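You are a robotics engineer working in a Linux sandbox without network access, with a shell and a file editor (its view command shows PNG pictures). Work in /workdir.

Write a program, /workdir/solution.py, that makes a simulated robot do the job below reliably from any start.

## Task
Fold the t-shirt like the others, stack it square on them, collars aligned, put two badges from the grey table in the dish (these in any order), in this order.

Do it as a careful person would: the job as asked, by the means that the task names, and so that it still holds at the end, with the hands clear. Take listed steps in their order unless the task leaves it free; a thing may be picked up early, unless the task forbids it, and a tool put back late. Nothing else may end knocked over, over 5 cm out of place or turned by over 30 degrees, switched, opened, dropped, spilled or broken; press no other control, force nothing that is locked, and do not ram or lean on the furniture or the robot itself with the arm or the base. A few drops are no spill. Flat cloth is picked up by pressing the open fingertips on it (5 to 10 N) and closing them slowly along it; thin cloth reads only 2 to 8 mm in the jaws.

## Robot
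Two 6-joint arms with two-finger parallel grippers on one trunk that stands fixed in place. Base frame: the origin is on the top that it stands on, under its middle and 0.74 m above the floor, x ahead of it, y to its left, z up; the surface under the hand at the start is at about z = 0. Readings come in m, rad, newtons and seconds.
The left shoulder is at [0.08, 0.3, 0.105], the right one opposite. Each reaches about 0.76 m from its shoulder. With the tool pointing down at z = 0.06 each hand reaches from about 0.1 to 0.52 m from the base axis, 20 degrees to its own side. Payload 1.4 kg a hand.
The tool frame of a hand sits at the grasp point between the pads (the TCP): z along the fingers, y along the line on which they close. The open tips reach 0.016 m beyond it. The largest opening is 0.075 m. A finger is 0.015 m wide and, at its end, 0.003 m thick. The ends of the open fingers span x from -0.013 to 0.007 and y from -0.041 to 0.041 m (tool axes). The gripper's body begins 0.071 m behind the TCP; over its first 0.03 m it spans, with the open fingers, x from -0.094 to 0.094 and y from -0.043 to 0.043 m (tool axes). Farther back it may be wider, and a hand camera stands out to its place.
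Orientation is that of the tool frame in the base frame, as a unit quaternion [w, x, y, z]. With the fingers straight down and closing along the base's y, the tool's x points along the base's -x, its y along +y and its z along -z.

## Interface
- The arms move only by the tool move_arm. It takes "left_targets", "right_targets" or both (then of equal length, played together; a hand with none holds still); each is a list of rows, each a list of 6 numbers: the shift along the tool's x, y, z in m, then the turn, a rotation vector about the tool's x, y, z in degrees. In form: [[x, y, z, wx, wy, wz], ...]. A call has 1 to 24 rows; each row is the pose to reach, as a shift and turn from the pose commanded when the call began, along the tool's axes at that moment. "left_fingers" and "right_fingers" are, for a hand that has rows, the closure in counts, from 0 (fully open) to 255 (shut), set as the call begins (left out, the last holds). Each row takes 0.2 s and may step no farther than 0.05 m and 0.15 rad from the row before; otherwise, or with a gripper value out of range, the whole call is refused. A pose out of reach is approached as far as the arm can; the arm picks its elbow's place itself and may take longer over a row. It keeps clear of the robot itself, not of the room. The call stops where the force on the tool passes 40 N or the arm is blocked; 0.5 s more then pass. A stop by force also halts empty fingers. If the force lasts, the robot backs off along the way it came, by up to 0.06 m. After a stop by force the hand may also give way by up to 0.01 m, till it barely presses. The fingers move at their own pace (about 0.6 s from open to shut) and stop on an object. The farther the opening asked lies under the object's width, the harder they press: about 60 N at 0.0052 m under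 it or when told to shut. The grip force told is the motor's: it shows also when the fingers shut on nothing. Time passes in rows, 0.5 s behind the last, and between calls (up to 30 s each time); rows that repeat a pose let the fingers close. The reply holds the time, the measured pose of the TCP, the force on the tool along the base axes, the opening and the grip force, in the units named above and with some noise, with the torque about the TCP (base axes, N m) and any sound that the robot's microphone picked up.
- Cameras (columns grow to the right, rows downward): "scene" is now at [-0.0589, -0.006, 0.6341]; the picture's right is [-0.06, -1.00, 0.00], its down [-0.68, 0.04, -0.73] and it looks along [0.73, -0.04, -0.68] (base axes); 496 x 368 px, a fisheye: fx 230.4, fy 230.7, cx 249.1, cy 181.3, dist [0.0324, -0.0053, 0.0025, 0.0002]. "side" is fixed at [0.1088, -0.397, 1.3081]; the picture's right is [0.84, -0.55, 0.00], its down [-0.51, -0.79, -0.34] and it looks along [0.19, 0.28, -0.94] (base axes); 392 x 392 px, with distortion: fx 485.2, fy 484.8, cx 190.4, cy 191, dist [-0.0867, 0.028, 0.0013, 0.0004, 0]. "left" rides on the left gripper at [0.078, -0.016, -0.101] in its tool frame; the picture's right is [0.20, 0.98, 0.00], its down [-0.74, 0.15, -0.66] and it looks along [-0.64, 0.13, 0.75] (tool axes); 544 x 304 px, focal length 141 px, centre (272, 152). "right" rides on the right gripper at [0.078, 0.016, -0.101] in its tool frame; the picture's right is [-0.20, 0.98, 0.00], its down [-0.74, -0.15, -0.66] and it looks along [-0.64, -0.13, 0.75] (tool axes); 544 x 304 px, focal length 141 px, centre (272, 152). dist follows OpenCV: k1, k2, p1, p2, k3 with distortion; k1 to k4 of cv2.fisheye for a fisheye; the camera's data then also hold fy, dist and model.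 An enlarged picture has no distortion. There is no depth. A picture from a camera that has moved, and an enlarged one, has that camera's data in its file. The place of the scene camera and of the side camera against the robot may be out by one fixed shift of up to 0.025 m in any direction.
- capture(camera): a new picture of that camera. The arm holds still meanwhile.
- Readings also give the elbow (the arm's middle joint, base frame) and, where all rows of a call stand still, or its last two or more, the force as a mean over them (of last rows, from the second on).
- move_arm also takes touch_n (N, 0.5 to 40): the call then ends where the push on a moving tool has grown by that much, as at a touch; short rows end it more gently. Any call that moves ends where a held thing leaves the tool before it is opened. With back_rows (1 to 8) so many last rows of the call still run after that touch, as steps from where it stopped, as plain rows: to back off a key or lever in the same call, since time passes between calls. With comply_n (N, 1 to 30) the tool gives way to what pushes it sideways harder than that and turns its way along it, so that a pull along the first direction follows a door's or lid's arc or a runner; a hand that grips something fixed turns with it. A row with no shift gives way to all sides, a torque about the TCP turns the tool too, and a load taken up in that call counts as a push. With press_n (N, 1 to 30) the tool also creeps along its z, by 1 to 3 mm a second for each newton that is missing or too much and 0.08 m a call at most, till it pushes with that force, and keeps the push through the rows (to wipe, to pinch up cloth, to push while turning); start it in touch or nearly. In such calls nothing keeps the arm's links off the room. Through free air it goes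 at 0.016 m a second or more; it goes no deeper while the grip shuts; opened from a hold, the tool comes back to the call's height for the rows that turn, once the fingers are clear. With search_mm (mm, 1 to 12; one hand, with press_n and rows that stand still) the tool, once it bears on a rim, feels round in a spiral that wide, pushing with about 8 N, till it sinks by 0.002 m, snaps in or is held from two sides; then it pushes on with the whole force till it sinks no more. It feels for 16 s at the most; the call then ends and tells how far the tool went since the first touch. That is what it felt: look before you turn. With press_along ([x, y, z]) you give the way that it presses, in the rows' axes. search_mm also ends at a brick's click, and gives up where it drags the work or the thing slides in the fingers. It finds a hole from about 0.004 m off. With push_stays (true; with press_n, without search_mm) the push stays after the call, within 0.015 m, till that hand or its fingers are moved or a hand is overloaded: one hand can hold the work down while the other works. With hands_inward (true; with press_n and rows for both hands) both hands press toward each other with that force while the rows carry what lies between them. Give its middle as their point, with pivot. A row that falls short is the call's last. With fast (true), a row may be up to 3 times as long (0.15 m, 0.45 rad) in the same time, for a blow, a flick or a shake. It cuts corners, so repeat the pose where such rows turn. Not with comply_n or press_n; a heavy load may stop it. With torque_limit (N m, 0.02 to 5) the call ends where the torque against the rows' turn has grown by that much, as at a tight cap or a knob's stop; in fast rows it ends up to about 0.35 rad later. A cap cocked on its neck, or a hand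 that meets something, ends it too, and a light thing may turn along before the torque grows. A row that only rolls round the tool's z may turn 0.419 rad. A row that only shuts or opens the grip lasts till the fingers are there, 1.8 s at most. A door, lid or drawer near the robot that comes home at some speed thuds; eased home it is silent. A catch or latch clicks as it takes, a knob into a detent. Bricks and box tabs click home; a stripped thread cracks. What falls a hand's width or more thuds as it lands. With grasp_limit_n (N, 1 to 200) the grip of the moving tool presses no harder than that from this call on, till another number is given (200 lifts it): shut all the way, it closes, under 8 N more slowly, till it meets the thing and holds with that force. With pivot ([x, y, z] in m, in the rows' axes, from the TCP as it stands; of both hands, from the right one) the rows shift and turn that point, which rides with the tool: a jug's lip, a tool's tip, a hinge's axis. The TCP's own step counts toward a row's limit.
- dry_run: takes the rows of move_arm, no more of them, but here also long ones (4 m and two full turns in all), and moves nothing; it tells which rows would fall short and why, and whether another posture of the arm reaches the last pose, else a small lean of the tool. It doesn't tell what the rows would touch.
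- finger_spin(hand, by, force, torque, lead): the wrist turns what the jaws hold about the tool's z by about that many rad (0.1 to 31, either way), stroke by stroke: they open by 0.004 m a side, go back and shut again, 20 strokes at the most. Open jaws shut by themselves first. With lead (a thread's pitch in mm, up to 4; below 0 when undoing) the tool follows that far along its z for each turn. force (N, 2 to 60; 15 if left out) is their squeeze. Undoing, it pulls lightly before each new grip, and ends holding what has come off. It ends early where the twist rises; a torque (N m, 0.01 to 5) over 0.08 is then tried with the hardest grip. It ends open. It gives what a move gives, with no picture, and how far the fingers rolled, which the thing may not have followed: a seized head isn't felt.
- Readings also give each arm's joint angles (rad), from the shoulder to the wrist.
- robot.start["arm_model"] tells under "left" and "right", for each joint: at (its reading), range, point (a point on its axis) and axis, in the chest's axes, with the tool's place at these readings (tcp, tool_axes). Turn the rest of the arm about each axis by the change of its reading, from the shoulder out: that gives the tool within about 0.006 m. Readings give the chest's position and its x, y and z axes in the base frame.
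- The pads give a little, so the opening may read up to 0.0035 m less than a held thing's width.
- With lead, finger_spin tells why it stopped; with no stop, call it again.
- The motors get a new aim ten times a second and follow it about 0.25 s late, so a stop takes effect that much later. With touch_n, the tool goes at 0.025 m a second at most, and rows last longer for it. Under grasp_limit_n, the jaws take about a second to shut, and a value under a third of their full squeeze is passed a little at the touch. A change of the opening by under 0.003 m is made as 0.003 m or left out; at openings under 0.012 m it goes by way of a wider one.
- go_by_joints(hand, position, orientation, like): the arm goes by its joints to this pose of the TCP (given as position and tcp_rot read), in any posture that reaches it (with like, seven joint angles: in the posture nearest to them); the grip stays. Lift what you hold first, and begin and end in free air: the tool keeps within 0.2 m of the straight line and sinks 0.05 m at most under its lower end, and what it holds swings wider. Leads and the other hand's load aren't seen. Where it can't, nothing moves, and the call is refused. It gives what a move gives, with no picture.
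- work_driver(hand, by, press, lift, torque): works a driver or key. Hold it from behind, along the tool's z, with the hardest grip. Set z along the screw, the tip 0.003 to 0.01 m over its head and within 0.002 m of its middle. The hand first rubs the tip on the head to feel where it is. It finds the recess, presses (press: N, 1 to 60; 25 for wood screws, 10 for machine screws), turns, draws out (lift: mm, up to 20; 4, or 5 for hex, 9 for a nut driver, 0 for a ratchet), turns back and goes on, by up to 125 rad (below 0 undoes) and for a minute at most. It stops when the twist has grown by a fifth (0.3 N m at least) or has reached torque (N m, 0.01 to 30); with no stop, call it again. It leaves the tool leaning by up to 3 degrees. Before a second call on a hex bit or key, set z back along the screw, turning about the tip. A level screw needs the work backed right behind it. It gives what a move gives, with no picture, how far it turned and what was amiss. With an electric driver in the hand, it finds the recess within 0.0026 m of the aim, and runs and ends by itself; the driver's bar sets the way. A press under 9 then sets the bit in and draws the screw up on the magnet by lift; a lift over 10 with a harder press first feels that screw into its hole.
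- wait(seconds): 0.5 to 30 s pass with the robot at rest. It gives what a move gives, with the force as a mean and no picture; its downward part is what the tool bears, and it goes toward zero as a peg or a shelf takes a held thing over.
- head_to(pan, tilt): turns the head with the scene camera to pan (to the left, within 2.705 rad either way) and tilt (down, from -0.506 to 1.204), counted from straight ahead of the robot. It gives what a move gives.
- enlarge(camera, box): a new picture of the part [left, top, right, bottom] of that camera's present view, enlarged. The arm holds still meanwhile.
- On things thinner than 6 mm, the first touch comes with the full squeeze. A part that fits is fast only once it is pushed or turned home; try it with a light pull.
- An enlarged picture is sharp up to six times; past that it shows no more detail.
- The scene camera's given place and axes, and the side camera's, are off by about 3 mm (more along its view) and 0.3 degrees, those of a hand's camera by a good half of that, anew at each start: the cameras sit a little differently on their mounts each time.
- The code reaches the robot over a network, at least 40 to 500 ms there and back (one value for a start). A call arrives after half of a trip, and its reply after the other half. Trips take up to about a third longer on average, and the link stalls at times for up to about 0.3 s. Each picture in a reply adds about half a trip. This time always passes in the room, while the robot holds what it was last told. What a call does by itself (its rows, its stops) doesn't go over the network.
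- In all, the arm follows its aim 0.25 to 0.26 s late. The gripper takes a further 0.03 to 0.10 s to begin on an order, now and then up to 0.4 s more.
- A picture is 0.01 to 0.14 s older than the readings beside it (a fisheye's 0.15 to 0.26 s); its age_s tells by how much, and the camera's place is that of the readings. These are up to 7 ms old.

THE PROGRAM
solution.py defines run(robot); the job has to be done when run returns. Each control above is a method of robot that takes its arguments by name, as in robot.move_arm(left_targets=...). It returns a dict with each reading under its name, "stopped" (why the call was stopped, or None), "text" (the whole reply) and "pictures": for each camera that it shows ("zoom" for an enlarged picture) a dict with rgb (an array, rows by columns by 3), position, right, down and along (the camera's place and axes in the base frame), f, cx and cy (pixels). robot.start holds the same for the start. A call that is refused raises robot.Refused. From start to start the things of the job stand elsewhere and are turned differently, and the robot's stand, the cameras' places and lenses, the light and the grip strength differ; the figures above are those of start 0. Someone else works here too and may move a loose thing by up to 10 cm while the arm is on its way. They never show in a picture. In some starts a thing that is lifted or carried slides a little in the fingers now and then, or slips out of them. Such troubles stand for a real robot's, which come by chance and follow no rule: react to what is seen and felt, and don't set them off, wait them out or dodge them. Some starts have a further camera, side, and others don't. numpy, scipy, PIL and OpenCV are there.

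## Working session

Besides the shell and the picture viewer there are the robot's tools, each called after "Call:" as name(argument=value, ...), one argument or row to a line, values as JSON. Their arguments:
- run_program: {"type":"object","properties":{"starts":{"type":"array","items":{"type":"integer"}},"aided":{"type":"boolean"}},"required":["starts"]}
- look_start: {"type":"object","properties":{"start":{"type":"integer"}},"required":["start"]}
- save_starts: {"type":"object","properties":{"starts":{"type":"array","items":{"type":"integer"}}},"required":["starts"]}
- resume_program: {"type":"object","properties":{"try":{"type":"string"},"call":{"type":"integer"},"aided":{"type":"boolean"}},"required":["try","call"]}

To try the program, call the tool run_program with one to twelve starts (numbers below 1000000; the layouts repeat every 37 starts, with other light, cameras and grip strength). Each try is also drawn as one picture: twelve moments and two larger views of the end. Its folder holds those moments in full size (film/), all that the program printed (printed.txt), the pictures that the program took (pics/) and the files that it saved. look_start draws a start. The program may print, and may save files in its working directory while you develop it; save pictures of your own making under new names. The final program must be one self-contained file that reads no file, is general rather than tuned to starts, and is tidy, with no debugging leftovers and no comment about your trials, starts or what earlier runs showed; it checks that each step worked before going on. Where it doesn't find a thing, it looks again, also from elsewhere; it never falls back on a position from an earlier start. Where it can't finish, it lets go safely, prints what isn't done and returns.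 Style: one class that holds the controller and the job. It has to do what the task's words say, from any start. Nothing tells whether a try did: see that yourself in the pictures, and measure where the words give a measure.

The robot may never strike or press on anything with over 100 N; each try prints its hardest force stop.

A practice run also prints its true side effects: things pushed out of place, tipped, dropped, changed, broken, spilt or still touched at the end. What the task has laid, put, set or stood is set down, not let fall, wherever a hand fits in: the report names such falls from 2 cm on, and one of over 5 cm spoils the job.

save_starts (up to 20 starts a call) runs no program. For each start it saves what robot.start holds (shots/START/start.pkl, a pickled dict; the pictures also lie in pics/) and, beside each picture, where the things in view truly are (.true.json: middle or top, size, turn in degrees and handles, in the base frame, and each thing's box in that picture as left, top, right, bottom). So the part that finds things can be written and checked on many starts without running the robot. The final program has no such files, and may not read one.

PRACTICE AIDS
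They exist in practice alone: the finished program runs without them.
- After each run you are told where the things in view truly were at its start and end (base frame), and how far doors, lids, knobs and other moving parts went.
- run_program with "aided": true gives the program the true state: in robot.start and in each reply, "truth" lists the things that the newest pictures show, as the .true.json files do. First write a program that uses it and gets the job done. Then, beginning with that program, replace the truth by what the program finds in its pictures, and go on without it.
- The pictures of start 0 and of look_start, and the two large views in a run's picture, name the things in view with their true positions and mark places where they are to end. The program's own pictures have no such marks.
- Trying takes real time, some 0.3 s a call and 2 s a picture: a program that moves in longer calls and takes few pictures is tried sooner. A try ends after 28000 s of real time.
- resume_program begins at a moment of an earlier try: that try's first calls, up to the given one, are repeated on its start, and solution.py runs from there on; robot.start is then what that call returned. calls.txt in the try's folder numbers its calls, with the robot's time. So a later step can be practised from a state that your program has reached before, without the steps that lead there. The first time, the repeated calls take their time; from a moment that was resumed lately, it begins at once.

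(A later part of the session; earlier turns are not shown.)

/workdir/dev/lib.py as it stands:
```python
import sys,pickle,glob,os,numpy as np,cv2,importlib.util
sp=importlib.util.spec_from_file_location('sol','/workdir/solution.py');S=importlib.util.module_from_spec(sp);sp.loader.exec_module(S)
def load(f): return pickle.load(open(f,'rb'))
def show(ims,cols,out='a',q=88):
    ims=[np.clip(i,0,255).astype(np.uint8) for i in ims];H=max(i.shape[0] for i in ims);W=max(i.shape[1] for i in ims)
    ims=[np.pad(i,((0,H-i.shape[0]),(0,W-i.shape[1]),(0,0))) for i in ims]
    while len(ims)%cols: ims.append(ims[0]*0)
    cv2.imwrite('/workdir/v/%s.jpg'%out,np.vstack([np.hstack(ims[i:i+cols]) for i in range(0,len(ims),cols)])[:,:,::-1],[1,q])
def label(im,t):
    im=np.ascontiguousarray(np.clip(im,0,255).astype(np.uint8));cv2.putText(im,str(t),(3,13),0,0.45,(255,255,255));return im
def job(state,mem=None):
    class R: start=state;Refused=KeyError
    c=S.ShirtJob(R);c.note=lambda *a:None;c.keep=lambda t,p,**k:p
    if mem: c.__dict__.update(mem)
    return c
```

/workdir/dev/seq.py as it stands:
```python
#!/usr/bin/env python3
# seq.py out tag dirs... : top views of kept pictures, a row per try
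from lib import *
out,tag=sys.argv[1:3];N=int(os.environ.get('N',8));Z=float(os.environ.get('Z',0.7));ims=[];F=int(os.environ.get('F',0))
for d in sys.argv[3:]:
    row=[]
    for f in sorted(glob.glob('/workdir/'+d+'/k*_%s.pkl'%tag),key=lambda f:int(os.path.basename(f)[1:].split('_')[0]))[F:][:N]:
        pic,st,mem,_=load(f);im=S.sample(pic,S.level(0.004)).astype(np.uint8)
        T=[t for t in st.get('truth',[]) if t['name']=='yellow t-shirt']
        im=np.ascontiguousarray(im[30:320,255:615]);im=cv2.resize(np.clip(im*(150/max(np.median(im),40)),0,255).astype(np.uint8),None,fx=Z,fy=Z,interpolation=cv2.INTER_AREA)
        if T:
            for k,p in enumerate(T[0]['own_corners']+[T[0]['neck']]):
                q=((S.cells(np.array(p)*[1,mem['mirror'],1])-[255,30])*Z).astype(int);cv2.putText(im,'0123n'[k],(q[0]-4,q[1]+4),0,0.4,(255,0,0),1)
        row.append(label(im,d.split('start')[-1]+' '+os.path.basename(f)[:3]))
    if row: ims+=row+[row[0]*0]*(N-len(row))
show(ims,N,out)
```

View /workdir/v/a.jpg

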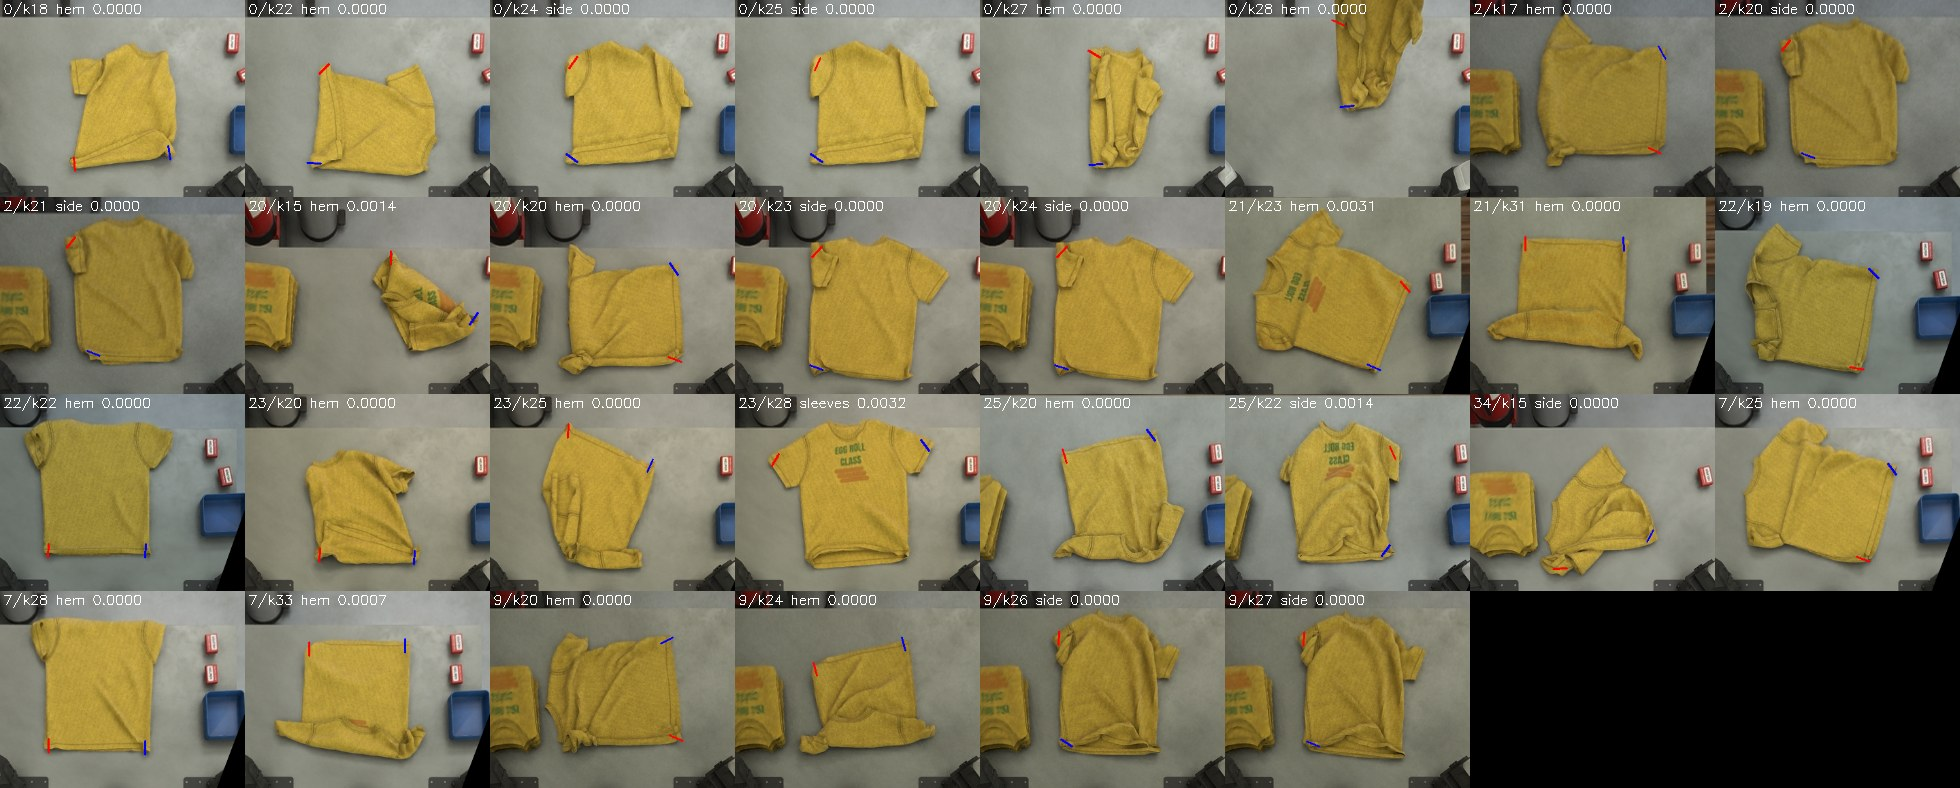

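Call:
run_program(
  starts=[0,2,3,5,6,7,18,20,21,22,26,34],
  aided=true,
)

```text
start 0: the program crashed; ended at 317 s after 196 calls; force stops 0; side effects: badge dish was pushed out of place; shirt pile was pushed out of place; picture: runs/043_start0/film.png
truly, at the start (base frame, m): yellow t-shirt middle [0.4, 0.068, 0.022], its own corners (two of the hem, then the upper outer ends) [[0.444, 0.102, 0.003], [0.397, 0.061, 0.002], [0.353, 0.12, 0.001], [0.47, -0.034, 0.002]], the middle of its top edge [0.363, 0.023, 0.002], 22% lying open; badge middle [0.407, -0.086, 0.008], turned -54.0 degrees; badge dish top [0.437, -0.217, 0.004], turned -8.0 degrees; badge middle [0.422, -0.382, 0.008], turned -63.0 degrees; dish middle [0.437, -0.217, 0.015], turned -8.0 degrees; folded yellow t-shirt middle [0.349, 0.475, 0.052], turned 111.0 degrees; folded yellow t-shirt middle [0.345, 0.471, 0.031], turned 112.0 degrees; folded yellow t-shirt middle [0.348, 0.476, 0.01], turned 109.0 degrees
truly, at the end (base frame, m): yellow t-shirt middle [0.403, 0.282, 0.078], its own corners (two of the hem, then the upper outer ends) [[0.339, 0.178, 0.057], [0.314, 0.33, 0.066], [0.373, 0.341, 0.08], [0.344, 0.249, 0.075]], the middle of its top edge [0.29, 0.282, 0.064], 30% lying open; badge middle [0.51, -0.338, 0.008], turned 178.0 degrees; badge dish top [0.253, -0.388, 0.004], turned -1.0 degrees; badge middle [0.422, -0.382, 0.008], turned -63.0 degrees; folded yellow t-shirt middle [0.378, 0.281, 0.052], turned 96.0 degrees; folded yellow t-shirt middle [0.37, 0.273, 0.031], turned 97.0 degrees; folded yellow t-shirt middle [0.373, 0.277, 0.01], turned 94.0 degrees; dish middle [0.253, -0.388, 0.015], turned -1.0 degrees
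Traceback (most recent call last):
  File "solution.py", line 1544, in run
    c.work();c.note('done',c.things(),c.slabs(),c.shirt())
    ~~~~~~^^
  File "solution.py", line 1507, in work
    self.attempt(step, tries=self.tries if step == self.fold_and_stack else 3)
    ~~~~~~~~~~~~^^^^^^^^^^^^^^^^^^^^^^^^^^^^^^^^^^^^^^^^^^^^^^^^^^^^^^^^^^^^^^
  File "solution.py", line 1471, in attempt
    return step(*arguments)
  File "solution.py", line 1492, in fold_and_stack
    self.attempt(self.stack, tries=2)
    ~~~~~~~~~~~~^^^^^^^^^^^^^^^^^^^^^
  File "solution.py", line 1471, in attempt
    return step(*arguments)
  File "solution.py", line 1420, in stack
    self.check_stack(mark)
    ~~~~~~~~~~~~~~~~^^^^^^
  File "solution.py", line 1431, in check_stack
    self.note('stacked', area(stray), area(marks), offset, self.pile, self.slabs(), self.shirt(), [(t['centre'], t['size'], t['yaw']) for t in self.true('yellow t-shirt')])
                                                                                                                 ~^^^^^^^^
KeyError: 'size'

start 2: the program ran to its end; ended at 368 s after 234 calls; force stops 0; side effects: none; picture: runs/043_start2/film.png
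truly, at the start (base frame, m): yellow t-shirt middle [0.424, -0.139, 0.022], its own corners (two of the hem, then the upper outer ends) [[0.479, -0.13, 0.003], [0.419, -0.143, 0.002], [0.409, -0.07, 0.001], [0.436, -0.261, 0.002]], the middle of its top edge [0.371, -0.16, 0.002], 22% lying open; badge middle [0.214, -0.575, 0.008], turned -122.0 degrees; badge dish top [0.007, -0.527, 0.004], turned 41.0 degrees; badge middle [0.539, -0.418, 0.008], turned 176.0 degrees; folded yellow t-shirt middle [0.382, 0.147, 0.052], turned 79.0 degrees; folded yellow t-shirt middle [0.376, 0.15, 0.031], turned 80.0 degrees; dish middle [0.007, -0.527, 0.015], turned 41.0 degrees; folded yellow t-shirt middle [0.383, 0.154, 0.01], turned 78.0 degrees
truly, at the end (base frame, m): yellow t-shirt middle [0.421, -0.033, 0.009], its own corners (two of the hem, then the upper outer ends) [[0.183, -0.064, 0.006], [0.242, 0.072, 0.007], [0.491, 0.082, 0.001], [0.524, -0.153, 0.021]], the middle of its top edge [0.61, -0.067, 0.001], 65% lying open; badge middle [0.022, -0.515, 0.012], turned 131.0 degrees; badge dish top [0.004, -0.529, 0.004], turned 41.0 degrees; badge middle [-0.016, -0.551, 0.012], turned -90.0 degrees; folded yellow t-shirt middle [0.371, 0.154, 0.052], turned 86.0 degrees; folded yellow t-shirt middle [0.368, 0.161, 0.031], turned 85.0 degrees; folded yellow t-shirt middle [0.375, 0.161, 0.01], turned 85.0 degrees; dish middle [0.004, -0.529, 0.015], turned 41.0 degrees
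fold_side: the hands cannot reach the shirt's side
fold_side: the hands cannot reach the shirt's side
fold_side: the hands cannot reach the shirt's side
fold_and_stack: the hands cannot reach the shirt's side
Not done: the shirt is not folded and stacked.

start 3: the program ran to its end; ended at 397 s after 322 calls; force stops 0; side effects: none; picture: runs/043_start3/film.png
truly, at the start (base frame, m): yellow t-shirt middle [0.447, 0.047, 0.022], its own corners (two of the hem, then the upper outer ends) [[0.497, 0.071, 0.003], [0.443, 0.041, 0.002], [0.414, 0.109, 0.001], [0.493, -0.067, 0.002]], the middle of its top edge [0.402, 0.011, 0.002], 22% lying open; badge middle [0.462, -0.165, 0.008], turned 119.0 degrees; badge dish top [0.278, -0.208, 0.004], turned 83.0 degrees; badge middle [0.162, -0.005, 0.008], turned 105.0 degrees; dish middle [0.278, -0.208, 0.015], turned 83.0 degrees; folded yellow t-shirt middle [0.283, 0.433, 0.052], turned 101.0 degrees; folded yellow t-shirt middle [0.277, 0.422, 0.031], turned 102.0 degrees; folded yellow t-shirt middle [0.281, 0.429, 0.01], turned 100.0 degrees
truly, at the end (base frame, m): yellow t-shirt middle [0.371, -0.003, 0.009], its own corners (two of the hem, then the upper outer ends) [[0.207, -0.06, 0.021], [0.178, 0.109, 0.004], [0.5, 0.189, 0.008], [0.407, -0.042, 0.025]], the middle of its top edge [0.567, -0.056, 0.002], 65% lying open; badge middle [0.272, -0.181, 0.012], turned -9.0 degrees; badge dish top [0.269, -0.205, 0.004], turned 84.0 degrees; badge middle [0.266, -0.229, 0.012], turned 171.0 degrees; folded yellow t-shirt middle [0.283, 0.433, 0.052], turned 101.0 degrees; folded yellow t-shirt middle [0.277, 0.422, 0.031], turned 102.0 degrees; folded yellow t-shirt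 middle [0.281, 0.429, 0.01], turned 100.0 degrees; dish middle [0.269, -0.205, 0.015], turned 84.0 degrees
clear_table: the table could not be cleared
fold_side: the hands cannot reach the shirt's side
fold_side: the hands cannot reach the shirt's side
fold_side: the hands cannot reach the shirt's side
fold_and_stack: the hands cannot reach the shirt's side
Not done: the shirt is not folded and stacked.

start 5: the program ran to its end; ended at 670 s after 432 calls; force stops 0; side effects: none; picture: runs/043_start5/film.png
truly, at the start (base frame, m): yellow t-shirt middle [0.394, 0.239, 0.022], its own corners (two of the hem, then the upper outer ends) [[0.436, 0.276, 0.003], [0.392, 0.233, 0.002], [0.345, 0.289, 0.001], [0.47, 0.142, 0.002]], the middle of its top edge [0.361, 0.192, 0.002], 22% lying open; badge middle [0.267, -0.218, 0.008], turned 166.0 degrees; badge dish top [0.455, -0.06, 0.004], turned 78.0 degrees; badge middle [0.412, -0.285, 0.008], turned 138.0 degrees; dish middle [0.455, -0.06, 0.015], turned 78.0 degrees; folded yellow t-shirt middle [0.343, 0.626, 0.031], turned 114.0 degrees; folded yellow t-shirt middle [0.346, 0.629, 0.052], turned 113.0 degrees; folded yellow t-shirt middle [0.345, 0.632, 0.01], turned 111.0 degrees
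truly, at the end (base frame, m): yellow t-shirt middle [0.279, 0.049, 0.032], its own corners (two of the hem, then the upper outer ends) [[0.273, -0.013, 0.002], [0.309, 0.142, 0.003], [0.3, 0.042, 0.001], [0.287, 0.032, 0.007]], the middle of its top edge [0.266, 0.058, 0.002], 16% lying open; badge middle [0.448, -0.088, 0.012], turned 155.0 degrees; badge dish top [0.453, -0.063, 0.004], turned 73.0 degrees; badge middle [0.457, -0.039, 0.012], turned 155.0 degrees; folded yellow t-shirt middle [0.339, 0.615, 0.052], turned 106.0 degrees; folded yellow t-shirt middle [0.333, 0.614, 0.031], turned 106.0 degrees; folded yellow t-shirt middle [0.333, 0.613, 0.01], turned 106.0 degrees; dish middle [0.453, -0.063, 0.015], turned 73.0 degrees
fold_side: the arm fell short
stack: the arm fell short
stack: the shirt is not folded neatly
fold_and_stack: the shirt is not folded neatly
Not done: the shirt is not folded and stacked.

start 6: the program ran to its end; ended at 454 s after 296 calls; force stops 0; side effects: none; picture: runs/043_start6/film.png
truly, at the start (base frame, m): yellow t-shirt middle [0.263, -0.038, 0.022], its own corners (two of the hem, then the upper outer ends) [[0.316, -0.019, 0.003], [0.259, -0.043, 0.002], [0.236, 0.027, 0.001], [0.297, -0.156, 0.002]], the middle of its top edge [0.214, -0.069, 0.002], 22% lying open; badge middle [0.416, -0.609, 0.008], turned 145.0 degrees; badge dish top [0.145, -0.516, 0.004], turned -31.0 degrees; badge middle [0.42, -0.301, 0.008], turned -175.0 degrees; folded yellow t-shirt middle [0.315, 0.256, 0.052], turned 114.0 degrees; dish middle [0.145, -0.516, 0.015], turned -31.0 degrees; folded yellow t-shirt middle [0.312, 0.254, 0.031], turned 115.0 degrees; folded yellow t-shirt middle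 [0.315, 0.26, 0.01], turned 112.0 degrees; fire extinguisher middle [0.801, 0.459, 0.07], turned 0.0 degrees
truly, at the end (base frame, m): yellow t-shirt middle [0.4, -0.054, 0.002], its own corners (two of the hem, then the upper outer ends) [[0.177, -0.199, 0.012], [0.175, 0.098, 0.005], [0.512, 0.171, 0.006], [0.507, -0.287, 0.005]], the middle of its top edge [0.566, -0.06, -0.039], 93% lying open; badge middle [0.126, -0.51, 0.012], turned 62.0 degrees; badge dish top [0.145, -0.516, 0.004], turned -31.0 degrees; badge middle [0.17, -0.529, 0.012], turned 61.0 degrees; folded yellow t-shirt middle [0.315, 0.256, 0.052], turned 114.0 degrees; folded yellow t-shirt middle [0.312, 0.254, 0.031], turned 115.0 degrees; dish middle [0.145, -0.516, 0.015], turned -31.0 degrees; folded yellow t-shirt middle [0.315, 0.26, 0.01], turned 112.0 degrees
fold_and_stack: the shirt could not be laid flat
Not done: the shirt is not folded and stacked.

start 7: the program ran to its end; ended at 544 s after 314 calls; force stops 0; side effects: none; picture: runs/043_start7/film.png
truly, at the start (base frame, m): yellow t-shirt middle [0.349, 0.276, 0.022], its own corners (two of the hem, then the upper outer ends) [[0.401, 0.298, 0.003], [0.345, 0.271, 0.002], [0.318, 0.339, 0.001], [0.391, 0.16, 0.002]], the middle of its top edge [0.303, 0.242, 0.002], 22% lying open; badge middle [0.093, -0.151, 0.008], turned -71.0 degrees; badge dish top [0.396, -0.051, 0.004], turned 149.0 degrees; badge middle [0.303, -0.264, 0.008], turned 81.0 degrees; folded yellow t-shirt middle [0.337, 0.521, 0.052], turned 113.0 degrees; folded yellow t-shirt middle [0.334, 0.518, 0.031], turned 114.0 degrees; folded yellow t-shirt middle [0.336, 0.524, 0.01], turned 111.0 degrees; dish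 middle [0.396, -0.051, 0.015], turned 149.0 degrees
truly, at the end (base frame, m): yellow t-shirt middle [0.246, 0.032, 0.009], its own corners (two of the hem, then the upper outer ends) [[0.304, -0.025, 0.022], [0.176, -0.132, 0.017], [0.434, -0.099, 0.002], [0.19, 0.266, 0.014]], the middle of its top edge [0.357, 0.145, 0.002], 59% lying open; badge middle [0.415, -0.059, 0.015], turned -115.0 degrees; badge dish top [0.391, -0.048, 0.008], turned 152.0 degrees; badge middle [0.372, -0.039, 0.016], turned 66.0 degrees; folded yellow t-shirt middle [0.337, 0.521, 0.052], turned 113.0 degrees; folded yellow t-shirt middle [0.334, 0.518, 0.031], turned 114.0 degrees; folded yellow t-shirt middle [0.336, 0.524, 0.01], turned 111.0 degrees; dish middle [0.391, -0.048, 0.019], turned 152.0 degrees
fold_and_stack: the shirt could not be laid flat
Not done: the shirt is not folded and stacked.

start 18: the program ran to its end; ended at 214 s after 230 calls; force stops 0; side effects: badge dish was pushed out of place; picture: runs/043_start18/film.png
truly, at the start (base frame, m): yellow t-shirt middle [0.339, 0.055, 0.022], its own corners (two of the hem, then the upper outer ends) [[0.391, 0.078, 0.003], [0.335, 0.05, 0.002], [0.308, 0.118, 0.001], [0.381, -0.061, 0.002]], the middle of its top edge [0.293, 0.021, 0.002], 22% lying open; badge middle [0.389, -0.364, 0.008], turned 71.0 degrees; badge dish top [0.205, -0.16, 0.004], turned 136.0 degrees; badge middle [0.232, -0.312, 0.008], turned 116.0 degrees; folded yellow t-shirt middle [0.291, 0.318, 0.052], turned 69.0 degrees; folded yellow t-shirt middle [0.286, 0.316, 0.031], turned 70.0 degrees; folded yellow t-shirt middle [0.294, 0.318, 0.01], turned 68.0 degrees; dish middle [0.205, -0.16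, 0.015], turned 136.0 degrees
truly, at the end (base frame, m): yellow t-shirt middle [0.326, -0.164, 0.012], its own corners (two of the hem, then the upper outer ends) [[0.279, -0.184, 0.008], [0.429, -0.089, 0.005], [0.518, -0.068, -0.027], [0.295, -0.29, 0.013]], the middle of its top edge [0.401, -0.269, 0.002], 47% lying open; badge middle [0.338, -0.466, 0.008], turned 180.0 degrees; badge dish top [0.233, -0.413, 0.004], turned 89.0 degrees; badge middle [0.389, -0.364, 0.008], turned 71.0 degrees; dish middle [0.233, -0.413, 0.015], turned 89.0 degrees; folded yellow t-shirt middle [0.291, 0.318, 0.052], turned 69.0 degrees; folded yellow t-shirt middle [0.286, 0.316, 0.031], turned 70.0 degrees
fold_and_stack: the arm fell short
Not done: the shirt is not folded and stacked.
return_dish: the arm fell short
return_dish: the arm fell short
return_dish: the arm fell short
Not done: the dish is not back in its place.
put_badges: the arm fell short
put_badges: the arm fell short
put_badges: the arm fell short
Not done: the two badges are not in the dish.
park: the arm fell short
park: the arm fell short
park: the arm fell short
Not done: the hands are not back at rest.

start 20: the program ran to its end; ended at 486 s after 323 calls; force stops 0; side effects: none; picture: runs/043_start20/film.png
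truly, at the start (base frame, m): yellow t-shirt middle [0.289, -0.139, 0.022], its own corners (two of the hem, then the upper outer ends) [[0.34, -0.116, 0.003], [0.285, -0.145, 0.002], [0.257, -0.077, 0.001], [0.332, -0.254, 0.002]], the middle of its top edge [0.243, -0.174, 0.002], 22% lying open; badge middle [0.285, -0.534, 0.008], turned -165.0 degrees; badge dish top [0.104, -0.546, 0.004], turned -5.0 degrees; badge middle [0.455, -0.304, 0.008], turned -90.0 degrees; dish middle [0.104, -0.546, 0.015], turned -5.0 degrees; folded yellow t-shirt middle [0.292, 0.211, 0.052], turned 90.0 degrees; folded yellow t-shirt middle [0.284, 0.205, 0.031], turned 92.0 degrees; folded yellow t-shirt middle [0.292, 0.213, 0.01], turned 89.0 degrees; fire extinguisher middle [0.751, 0.409, 0.07], turned 0.0 degrees
truly, at the end (base frame, m): yellow t-shirt middle [0.361, -0.043, 0.005], its own corners (two of the hem, then the upper outer ends) [[0.179, -0.206, 0.004], [0.212, 0.082, 0.011], [0.483, 0.104, 0.003], [0.484, -0.248, 0.009]], the middle of its top edge [0.521, -0.015, -0.042], 71% lying open; badge middle [0.067, -0.56, 0.012], turned 83.0 degrees; badge dish top [0.102, -0.546, 0.004], turned -6.0 degrees; badge middle [0.116, -0.567, 0.012], turned 86.0 degrees; folded yellow t-shirt middle [0.277, 0.202, 0.052], turned 89.0 degrees; folded yellow t-shirt middle [0.271, 0.206, 0.031], turned 90.0 degrees; dish middle [0.102, -0.546, 0.015], turned -6.0 degrees; folded yellow t-shirt middle [0.276, 0.207, 0.01], turned 88.0 degrees
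fold_and_stack: the shirt could not be laid flat
Not done: the shirt is not folded and stacked.

start 21: the program ran to its end; ended at 465 s after 284 calls; force stops 0; side effects: none; picture: runs/043_start21/film.png
truly, at the start (base frame, m): yellow t-shirt middle [0.235, -0.192, 0.022], its own corners (two of the hem, then the upper outer ends) [[0.188, -0.221, 0.003], [0.238, -0.186, 0.002], [0.275, -0.249, 0.001], [0.177, -0.083, 0.002]], the middle of its top edge [0.276, -0.151, 0.002], 22% lying open; badge middle [0.112, 0.069, 0.008], turned 140.0 degrees; badge dish top [0.434, 0.166, 0.004], turned 101.0 degrees; badge middle [0.278, 0.271, 0.008], turned 132.0 degrees; dish middle [0.434, 0.166, 0.015], turned 101.0 degrees; folded yellow t-shirt middle [0.175, -0.559, 0.052], turned -71.0 degrees; folded yellow t-shirt middle [0.179, -0.554, 0.031], turned -70.0 degrees; folded yellow t-shirt middle [0.176, -0.559, 0.01], turned -72.0 degrees
truly, at the end (base frame, m): yellow t-shirt middle [0.248, 0.003, 0.019], its own corners (two of the hem, then the upper outer ends) [[0.199, -0.198, 0.002], [0.369, 0.015, 0.02], [0.253, 0.023, 0.027], [0.386, -0.017, 0.011]], the middle of its top edge [0.251, 0.035, 0.006], 31% lying open; badge middle [0.436, 0.129, 0.012], turned -175.0 degrees; badge dish top [0.443, 0.158, 0.004], turned 98.0 degrees; badge middle [0.438, 0.178, 0.012], turned -178.0 degrees; folded yellow t-shirt middle [0.175, -0.559, 0.052], turned -71.0 degrees; folded yellow t-shirt middle [0.179, -0.554, 0.031], turned -70.0 degrees; folded yellow t-shirt middle [0.176, -0.559, 0.01], turned -72.0 degrees
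fold_and_stack: the shirt could not be laid flat
Not done: the shirt is not folded and stacked.

start 22: the program ran to its end; ended at 552 s after 347 calls; force stops 0; side effects: badge dish was pushed out of place; picture: runs/043_start22/film.png
truly, at the start (base frame, m): yellow t-shirt middle [0.265, 0.252, 0.022], its own corners (two of the hem, then the upper outer ends) [[0.319, 0.267, 0.003], [0.26, 0.247, 0.002], [0.242, 0.319, 0.001], [0.29, 0.132, 0.002]], the middle of its top edge [0.214, 0.225, 0.002], 22% lying open; badge middle [0.395, -0.319, 0.008], turned 12.0 degrees; badge dish top [0.232, 0.015, 0.004], turned -76.0 degrees; badge middle [0.222, -0.165, 0.008], turned 137.0 degrees; dish middle [0.232, 0.015, 0.015], turned -76.0 degrees; folded yellow t-shirt middle [0.228, 0.61, 0.052], turned 63.0 degrees; folded yellow t-shirt middle [0.223, 0.604, 0.031], turned 64.0 degrees; folded yellow t-shirt middle [0.231, 0.607, 0.01], turned 61.0 degrees
truly, at the end (base frame, m): yellow t-shirt middle [0.353, 0.09, 0.006], its own corners (two of the hem, then the upper outer ends) [[0.139, 0.099, 0.009], [0.142, 0.222, 0.011], [0.488, 0.278, 0.009], [0.442, 0.025, 0.01]], the middle of its top edge [0.541, 0.021, 0.002], 68% lying open; badge middle [0.235, 0.043, 0.034], turned -160.0 degrees; badge dish top [0.2, 0.113, 0.01], turned -71.0 degrees; badge middle [0.238, 0.031, 0.015], turned 31.0 degrees; dish middle [0.2, 0.114, 0.021], turned -71.0 degrees; folded yellow t-shirt middle [0.228, 0.61, 0.052], turned 63.0 degrees; folded yellow t-shirt middle [0.223, 0.604, 0.031], turned 64.0 degrees; folded yellow t-shirt middle [0.231, 0.607, 0.01], turned 61.0 degrees
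fold_side: the hands cannot reach the shirt's side
fold_side: the hands cannot reach the shirt's side
fold_side: the hands cannot reach the shirt's side
fold_and_stack: the hands cannot reach the shirt's side
Not done: the shirt is not folded and stacked.
put_badges: the dish and the two badges were not all found
put_badges: the dish and the two badges were not all found
put_badges: the dish and the two badges were not all found
Not done: the two badges are not in the dish.

start 26: the program ran to its end; ended at 566 s after 480 calls; force stops 0; side effects: none; picture: runs/043_start26/film.png
truly, at the start (base frame, m): yellow t-shirt middle [0.23, -0.252, 0.022], its own corners (two of the hem, then the upper outer ends) [[0.184, -0.284, 0.003], [0.233, -0.245, 0.002], [0.273, -0.307, 0.001], [0.166, -0.147, 0.002]], the middle of its top edge [0.268, -0.209, 0.002], 22% lying open; badge middle [0.155, 0.149, 0.008], turned -168.0 degrees; badge dish top [0.481, 0.26, 0.004], turned 132.0 degrees; badge middle [0.153, 0.057, 0.008], turned -4.0 degrees; dish middle [0.481, 0.26, 0.015], turned 132.0 degrees; folded yellow t-shirt middle [0.258, -0.571, 0.052], turned -78.0 degrees; folded yellow t-shirt middle [0.263, -0.561, 0.031], turned -77.0 degrees; folded yellow t-shirt middle [0.26, -0.567, 0.01], turned -79.0 degrees
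truly, at the end (base frame, m): yellow t-shirt middle [0.23, -0.252, 0.022], its own corners (two of the hem, then the upper outer ends) [[0.184, -0.284, 0.003], [0.233, -0.245, 0.002], [0.273, -0.307, 0.001], [0.166, -0.147, 0.002]], the middle of its top edge [0.268, -0.209, 0.002], 22% lying open; badge middle [0.496, 0.247, 0.012], turned -133.0 degrees; badge dish top [0.481, 0.26, 0.004], turned 132.0 degrees; badge middle [0.461, 0.277, 0.012], turned 42.0 degrees; folded yellow t-shirt middle [0.258, -0.571, 0.052], turned -78.0 degrees; folded yellow t-shirt middle [0.263, -0.561, 0.031], turned -77.0 degrees; folded yellow t-shirt middle [0.26, -0.567, 0.01], turned -79.0 degrees; dish middle [0.481, 0.26, 0.015], turned 132.0 degrees
clear_table: the table could not be cleared
clear_table: the table could not be cleared
clear_table: the table could not be cleared
fold_and_stack: the table could not be cleared
Not done: the shirt is not folded and stacked.

start 34: the program ran to its end; ended at 174 s after 157 calls; force stops 0; side effects: none; picture: runs/043_start34/film.png
truly, at the start (base frame, m): yellow t-shirt middle [0.311, -0.186, 0.022], its own corners (two of the hem, then the upper outer ends) [[0.364, -0.17, 0.003], [0.306, -0.191, 0.002], [0.287, -0.12, 0.001], [0.338, -0.306, 0.002]], the middle of its top edge [0.26, -0.214, 0.002], 22% lying open; badge middle [0.397, -0.503, 0.008], turned 148.0 degrees; badge dish top [0.072, -0.529, 0.004], turned 22.0 degrees; badge middle [0.393, -0.348, 0.008], turned 13.0 degrees; dish middle [0.072, -0.529, 0.015], turned 22.0 degrees; folded yellow t-shirt middle [0.264, 0.234, 0.052], turned 90.0 degrees; folded yellow t-shirt middle [0.256, 0.229, 0.031], turned 91.0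 degrees; folded yellow t-shirt middle [0.264, 0.237, 0.01], turned 89.0 degrees; fire extinguisher middle [0.801, 0.359, 0.07], turned 0.0 degrees
truly, at the end (base frame, m): yellow t-shirt middle [0.376, -0.035, 0.008], its own corners (two of the hem, then the upper outer ends) [[0.166, -0.081, 0.028], [0.175, 0.081, 0.004], [0.5, 0.157, 0.009], [0.495, -0.117, 0.03]], the middle of its top edge [0.568, -0.091, -0.009], 68% lying open; badge middle [0.09, -0.522, 0.012], turned 112.0 degrees; badge dish top [0.072, -0.529, 0.004], turned 22.0 degrees; badge middle [0.044, -0.543, 0.012], turned -67.0 degrees; folded yellow t-shirt middle [0.264, 0.234, 0.052], turned 90.0 degrees; folded yellow t-shirt middle [0.256, 0.229, 0.031], turned 91.0 degrees; folded yellow t-shirt middle [0.264, 0.237, 0.01], turned 89.0 degrees; dish middle [0.072, -0.529, 0.015], turned 22.0 degrees
fold_side: the hands cannot reach the shirt's side
fold_side: the hands cannot reach the shirt's side
fold_side: the hands cannot reach the shirt's side
fold_and_stack: the hands cannot reach the shirt's side
Not done: the shirt is not folded and stacked.
```

```bash
cd /workdir; for s in 2 3 22 34 5 0; do echo == $s; sed -n '/unfolded/,$p' runs/043_start$s/log.txt | grep "profile\|side \|strip\|package\|hem \|short\|laid\|FAIL" | awk '!(/FAIL/ && n++>0)' | head -n 11 | cut -c1-330; done
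```

```text
== 2
[  233| 1002|136] profile -1 [0.0, -0.0] [[-0.16, 0.148], [-0.152, 0.15], [-0.141, 0.147], [-0.154, 0.135], [-0.127, 0.146]]
[  233| 1003|137] no side ('right', 'left') ture of the arm reaches the last pose)
right hand would fall short: row 5, 6 (row 5: the arm would meet the other arm; short by 0.021 m and 0.052 rad; another posture of the arm reaches the last pose)
[  233| 1004|138] no side ('right', 'left') ture of the arm reaches the last pose)
right hand would fall short: row 5, 7 (row 5: the arm would meet the other arm; short by 0.024 m and 0.052 rad; another posture of the arm reaches the last pose)
[  233| 1004|138] FAIL fold_side the hands cannot reach the shirt's side
[  242| 1011|145] profile -1 [-0.0, 0.001] [[-0.16, 0.148], [-0.152, 0.15], [-0.141, 0.147], [-0.154, 0.135], [-0.126, 0.146]]
[  242| 1012|146] no side ('right', 'left') sture of the arm reaches the last pose)
right hand would fall short: row 5, 6 (row 5: the arm would meet the other arm; short by 0.01 m and 0.017 rad; another posture of the arm reaches the last pose)
[  242| 1012|147] no side ('right', 'left') re of the arm reaches the last pose)
right hand would fall short: row 5, 6, 7 (row 5: the arm would meet the other arm; short by 0.034 m and 0.07 rad; another posture of the arm reaches the last pose)
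== 3
[  285|  734|218] profile -1 [-0.0, 0.0] [[-0.136, 0.157], [-0.144, 0.151], [-0.146, 0.137], [-0.21, 0.166], [-0.16, 0.124]]
[  285|  734|219] side -1 ('right', 'left') (0.45, 0.62) [0.347, 0.116] [0.059, 0.145]
[  304|  829|231] profile -1 [0.003, 0.037] [[-0.135, 0.06], [-0.142, 0.087], [-0.145, 0.107], [-0.208, 0.174], [-0.163, 0.102]]
[  304|  829|232] side -1 ('right', 'left') (0.45, 0.62) [0.28, 0.159] None
[  320|  902|242] profile -1 [0.004, 0.05] [[-0.134, 0.06], [-0.141, 0.078], [-0.145, 0.084], [-0.209, 0.082], [-0.164, 0.07]]
[  320|  904|243] profile 1 [0.005, 0.051] [[-0.061, 0.135], [-0.078, 0.141], [-0.084, 0.145], [-0.082, 0.209], [-0.07, 0.164]]
[  320|  904|244] no side ('left', 'right') left hand would fall short: row 10, 11, 12 (row 10: the arm would meet the other arm; short by 0.008 m and 0.0 rad; another posture of the arm reaches the last pose)
[  320|  904|245] no side ('left', 'right') left hand would fall short: row 11, 12 (row 11: the arm would meet the other arm; short by 0.05 m and 0.052 rad; another posture of the arm reaches the last pose)
[  320|  904|245] FAIL fold_side the hands cannot reach the shirt's side
[  326|  909|252] profile 1 [0.004, 0.05] [[-0.061, 0.135], [-0.078, 0.142], [-0.084, 0.145], [-0.082, 0.209], [-0.07, 0.164]]
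[  326|  910|253] no side ('left', 'right') left hand would fall short: row 10, 11, 12 (row 10: the arm would meet the other arm; short by 0.008 m and 0.0 rad; another posture of the arm reaches the last pose)
== 22
[  353| 1332|213] profile -1 [0.0, -0.0] [[-0.143, 0.157], [-0.147, 0.151], [-0.151, 0.145], [-0.21, 0.189], [-0.207, 0.187]]
[  353| 1333|214] side -1 ('right', 'left') (0.45, 0.62) [0.325, 0.202] [0.048, 0.149]
[  382| 1445|226] profile -1 [0.006, 0.054] [[-0.138, 0.073], [-0.142, 0.077], [-0.149, 0.076], [-0.211, 0.073], [-0.194, 0.074]]
[  382| 1447|227] profile 1 [0.006, 0.054] [[-0.073, 0.138], [-0.077, 0.142], [-0.076, 0.149], [-0.073, 0.211], [-0.074, 0.194]]
[  382| 1448|228] no side ('left', 'right') left hand would fall short: row 10, 11, 12 (row 10: the arm would meet the other arm; short by 0.011 m and 0.017 rad; another posture of the arm reaches the last pose)
[  382| 1448|229] no side ('left', 'right') left hand would fall short: row 10, 11, 12 (row 10: the arm would meet the other arm; short by 0.055 m and 0.052 rad; another posture of the arm reaches the last pose)
[  382| 1448|229] FAIL fold_side the hands cannot reach the shirt's side
[  391| 1456|236] profile 1 [0.006, 0.055] [[-0.073, 0.138], [-0.077, 0.142], [-0.076, 0.148], [-0.073, 0.211], [-0.074, 0.194]]
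[  391| 1457|237] no side ('left', 'right') left hand would fall short: row 10, 11, 12 (row 10: the arm would meet the other arm; short by 0.008 m and 0.0 rad; another posture of the arm reaches the last pose)
[  391| 1458|238] no side ('left', 'right') left hand would fall short: row 10, 11, 12 (row 10: the arm would meet the other arm; short by 0.055 m and 0.052 rad; another posture of the arm reaches the last pose)
[  400| 1466|245] profile 1 [0.006, 0.054] [[-0.073, 0.138], [-0.077, 0.142], [-0.076, 0.149], [-0.073, 0.211], [-0.074, 0.195]]
== 34
[   82|  369| 68] profile -1 [-0.0, -0.001] [[-0.144, 0.154], [-0.148, 0.147], [-0.153, 0.15], [-0.2, 0.159], [-0.232, 0.159]]
[   82|  369| 69] side -1 ('right', 'left') (0.45, 0.62) [0.339, 0.156] [0.06, 0.142]
[  106|  485| 81] profile -1 [0.011, 0.067] [[-0.135, 0.058], [-0.139, 0.056], [-0.146, 0.067], [-0.194, 0.072], [-0.223, 0.092]]
[  106|  486| 82] profile 1 [0.01, 0.067] [[-0.058, 0.135], [-0.056, 0.139], [-0.067, 0.146], [-0.072, 0.194], [-0.092, 0.223]]
[  106|  487| 83] no side ('left', 'right') left hand would fall short: row 11, 12 (row 11: the arm would meet the other arm; short by 0.027 m and 0.035 rad; another posture of the arm reaches the last pose)
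[  106|  487| 84] no side ('left', 'right') left hand would fall short: row 11, 12 (row 11: the arm would meet the other arm; short by 0.019 m and 0.017 rad; another posture of the arm reaches the last pose)
[  106|  487| 84] FAIL fold_side the hands cannot reach the shirt's side
[  112|  493| 91] profile 1 [0.01, 0.067] [[-0.058, 0.135], [-0.056, 0.139], [-0.067, 0.146], [-0.072, 0.193], [-0.092, 0.223]]
[  112|  493| 92] no side ('left', 'right') left hand would fall short: row 11, 12 (row 11: the arm would meet the other arm; short by 0.025 m and 0.035 rad; another posture of the arm reaches the last pose)
[  112|  493| 93] no side ('left', 'right') left hand would fall short: row 11, 12 (row 11: the arm would meet the other arm; short by 0.011 m and 0.017 rad; another posture of the arm reaches the last pose)
[  118|  499|100] profile 1 [0.011, 0.068] [[-0.058, 0.136], [-0.056, 0.139], [-0.067, 0.146], [-0.072, 0.194], [-0.092, 0.223]]
== 5
[  304| 1237|207] profile -1 [-0.0, -0.0] [[-0.15, 0.154], [-0.151, 0.152], [-0.155, 0.153], [-0.175, 0.209], [-0.202, 0.214]]
[  304| 1237|208] side -1 ('right', 'left') (0.45, 0.62) [0.33, 0.223] [0.033, 0.144]
[  326| 1330|220] profile -1 [0.001, 0.071] [[-0.14, 0.054], [-0.14, 0.058], [-0.143, 0.065], [-0.172, 0.071], [-0.189, 0.08]]
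[  326| 1331|221] profile 1 [0.001, 0.071] [[-0.054, 0.14], [-0.058, 0.14], [-0.065, 0.143], [-0.071, 0.172], [-0.08, 0.189]]
[  326| 1331|222] no side ('left', 'right') left hand would fall short: row 11, 12 (row 11: the arm would meet the other arm; short by 0.03 m and 0.052 rad; another posture of the arm reaches the last pose)
[  326| 1332|223] side 1 ('left', 'right') (0.0, 0.62) [0.342, 0.182] [0.032, 0.116]
[  339| 1379|229] short l p[0.487, 0.09, 0.061] f[-7.7, 4.7, -1.0] gap0.0036 r p[0.177, 0.132, 0.032] f[0.3, 1.1, 0.3] gap0.0041 ['left hand out of reach, approached as far as the arm can: row 11 (row 11: the arm would meet the other arm; short by 0.017 m and 0.017 rad)']
[  339| 1379|229] FAIL fold_side the arm fell short
[  346| 1398|237] profile 1 [-0.015, 0.018] [[-0.06, 0.1], [-0.06, 0.082], [-0.067, 0.079], [-0.069, 0.083], [-0.074, 0.088]]
[  346| 1399|238] strip [0.338, 0.08, 0.0] -0.02 0.406 0.158 238
[  362| 1464|245] hem -0.054
== 0
[  185|  561|118] profile -1 [-0.0, -0.0] [[-0.157, 0.148], [-0.153, 0.15], [-0.146, 0.153], [-0.163, 0.152], [-0.153, 0.174]]
[  185|  561|119] side -1 ('right', 'left') (0.45, 0.62) [0.348, 0.162] [0.02, 0.128]
[  207|  664|131] profile -1 [-0.011, 0.05] [[-0.156, 0.083], [-0.153, 0.09], [-0.148, 0.097], [-0.162, 0.099], [-0.147, 0.097]]
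[  207|  665|132] profile 1 [-0.011, 0.05] [[-0.083, 0.156], [-0.09, 0.153], [-0.097, 0.148], [-0.098, 0.162], [-0.097, 0.147]]
[  207|  666|133] side 1 ('left', 'right') (0.45, 0.62) [0.337, 0.144] [0.035, 0.142]
[  229|  772|145] profile 1 [-0.014, -0.014] [[-0.079, 0.061], [-0.087, 0.067], [-0.095, 0.089], [-0.098, 0.084], [-0.098, 0.084]]
[  229|  774|146] strip [0.321, -0.04, 0.0] -0.11 0.409 0.184 146
[  246|  856|153] hem -0.052
[  256|  915|160] package [0.346, -0.049, -0.06] 0.223 0.207 0.953 0.006 [0.048, -0.003] 0.07199999690055847 [[0.28, -0.14, 0.01], [0.29, 0.01, 0.02], [0.35, 0.01, 0.02], [0.31, -0.05, 0.0], [0.24, -0.01, 0.0]] 160
[  289|  956|180] package [0.346, -0.049, -0.07] 0.223 0.207 0.953 0.006 [0.048, -0.002] 0.07100000232458115 [[0.28, -0.14, 0.01], [0.29, 0.01, 0.02], [0.35, 0.01, 0.02], [0.31, -0.05, 0.0], [0.24, -0.01, 0.0]] 180
[  309| 1090|190] laid l p[0.464, 0.381, 0.095] f[-6.3, -4.2, -1.6] gap0.0053 r p[0.482, 0.199, 0.098] f[-10.2, -5.4, -0.9] gap0.0053
```

```bash
cd /workdir/dev; N=12 Z=0.46 python3 seq.py a shirt runs/043_start{0,2,3,5,6,7,18,20,21,22,34}; for s in 0 2 3 5 6 7 18 20 21 22 34; do echo $s $(grep -o "pair.*True\|trouble.*" ../runs/043_start$s/log.txt | sed 's/pair \[.*\] //; s/ True//; s/; the comm.*//; s/the arm stopped: stopped in//' | tr '\n' ';'); done
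```

```text
0 new left;new right;hem;
2 new left;trouble row 13 (right hand): the held thing left the tool;new left;new right;hem;
3 new left;new right;hem;
5 new left;new right;new left;new right;hem;sleeves;side;hem;
6 new left;new right;hem;side;new left;new right;hem;side;new left;trouble the arm fell short;hem;
7 new left;new left;new right;new left;new right;new left;new right;new left;new right;
18 new left;trouble row 21 (left hand): the arm was blocked;
20 new left;new right;side;sleeves;hem;hem;side;hem;hem;hem;
21 new left;new left;new left;new left;trouble the arm fell short;new left;new right;new left;
22 new left;hem;side;new left;hem;side;new left;hem;
34 new left;hem;
```

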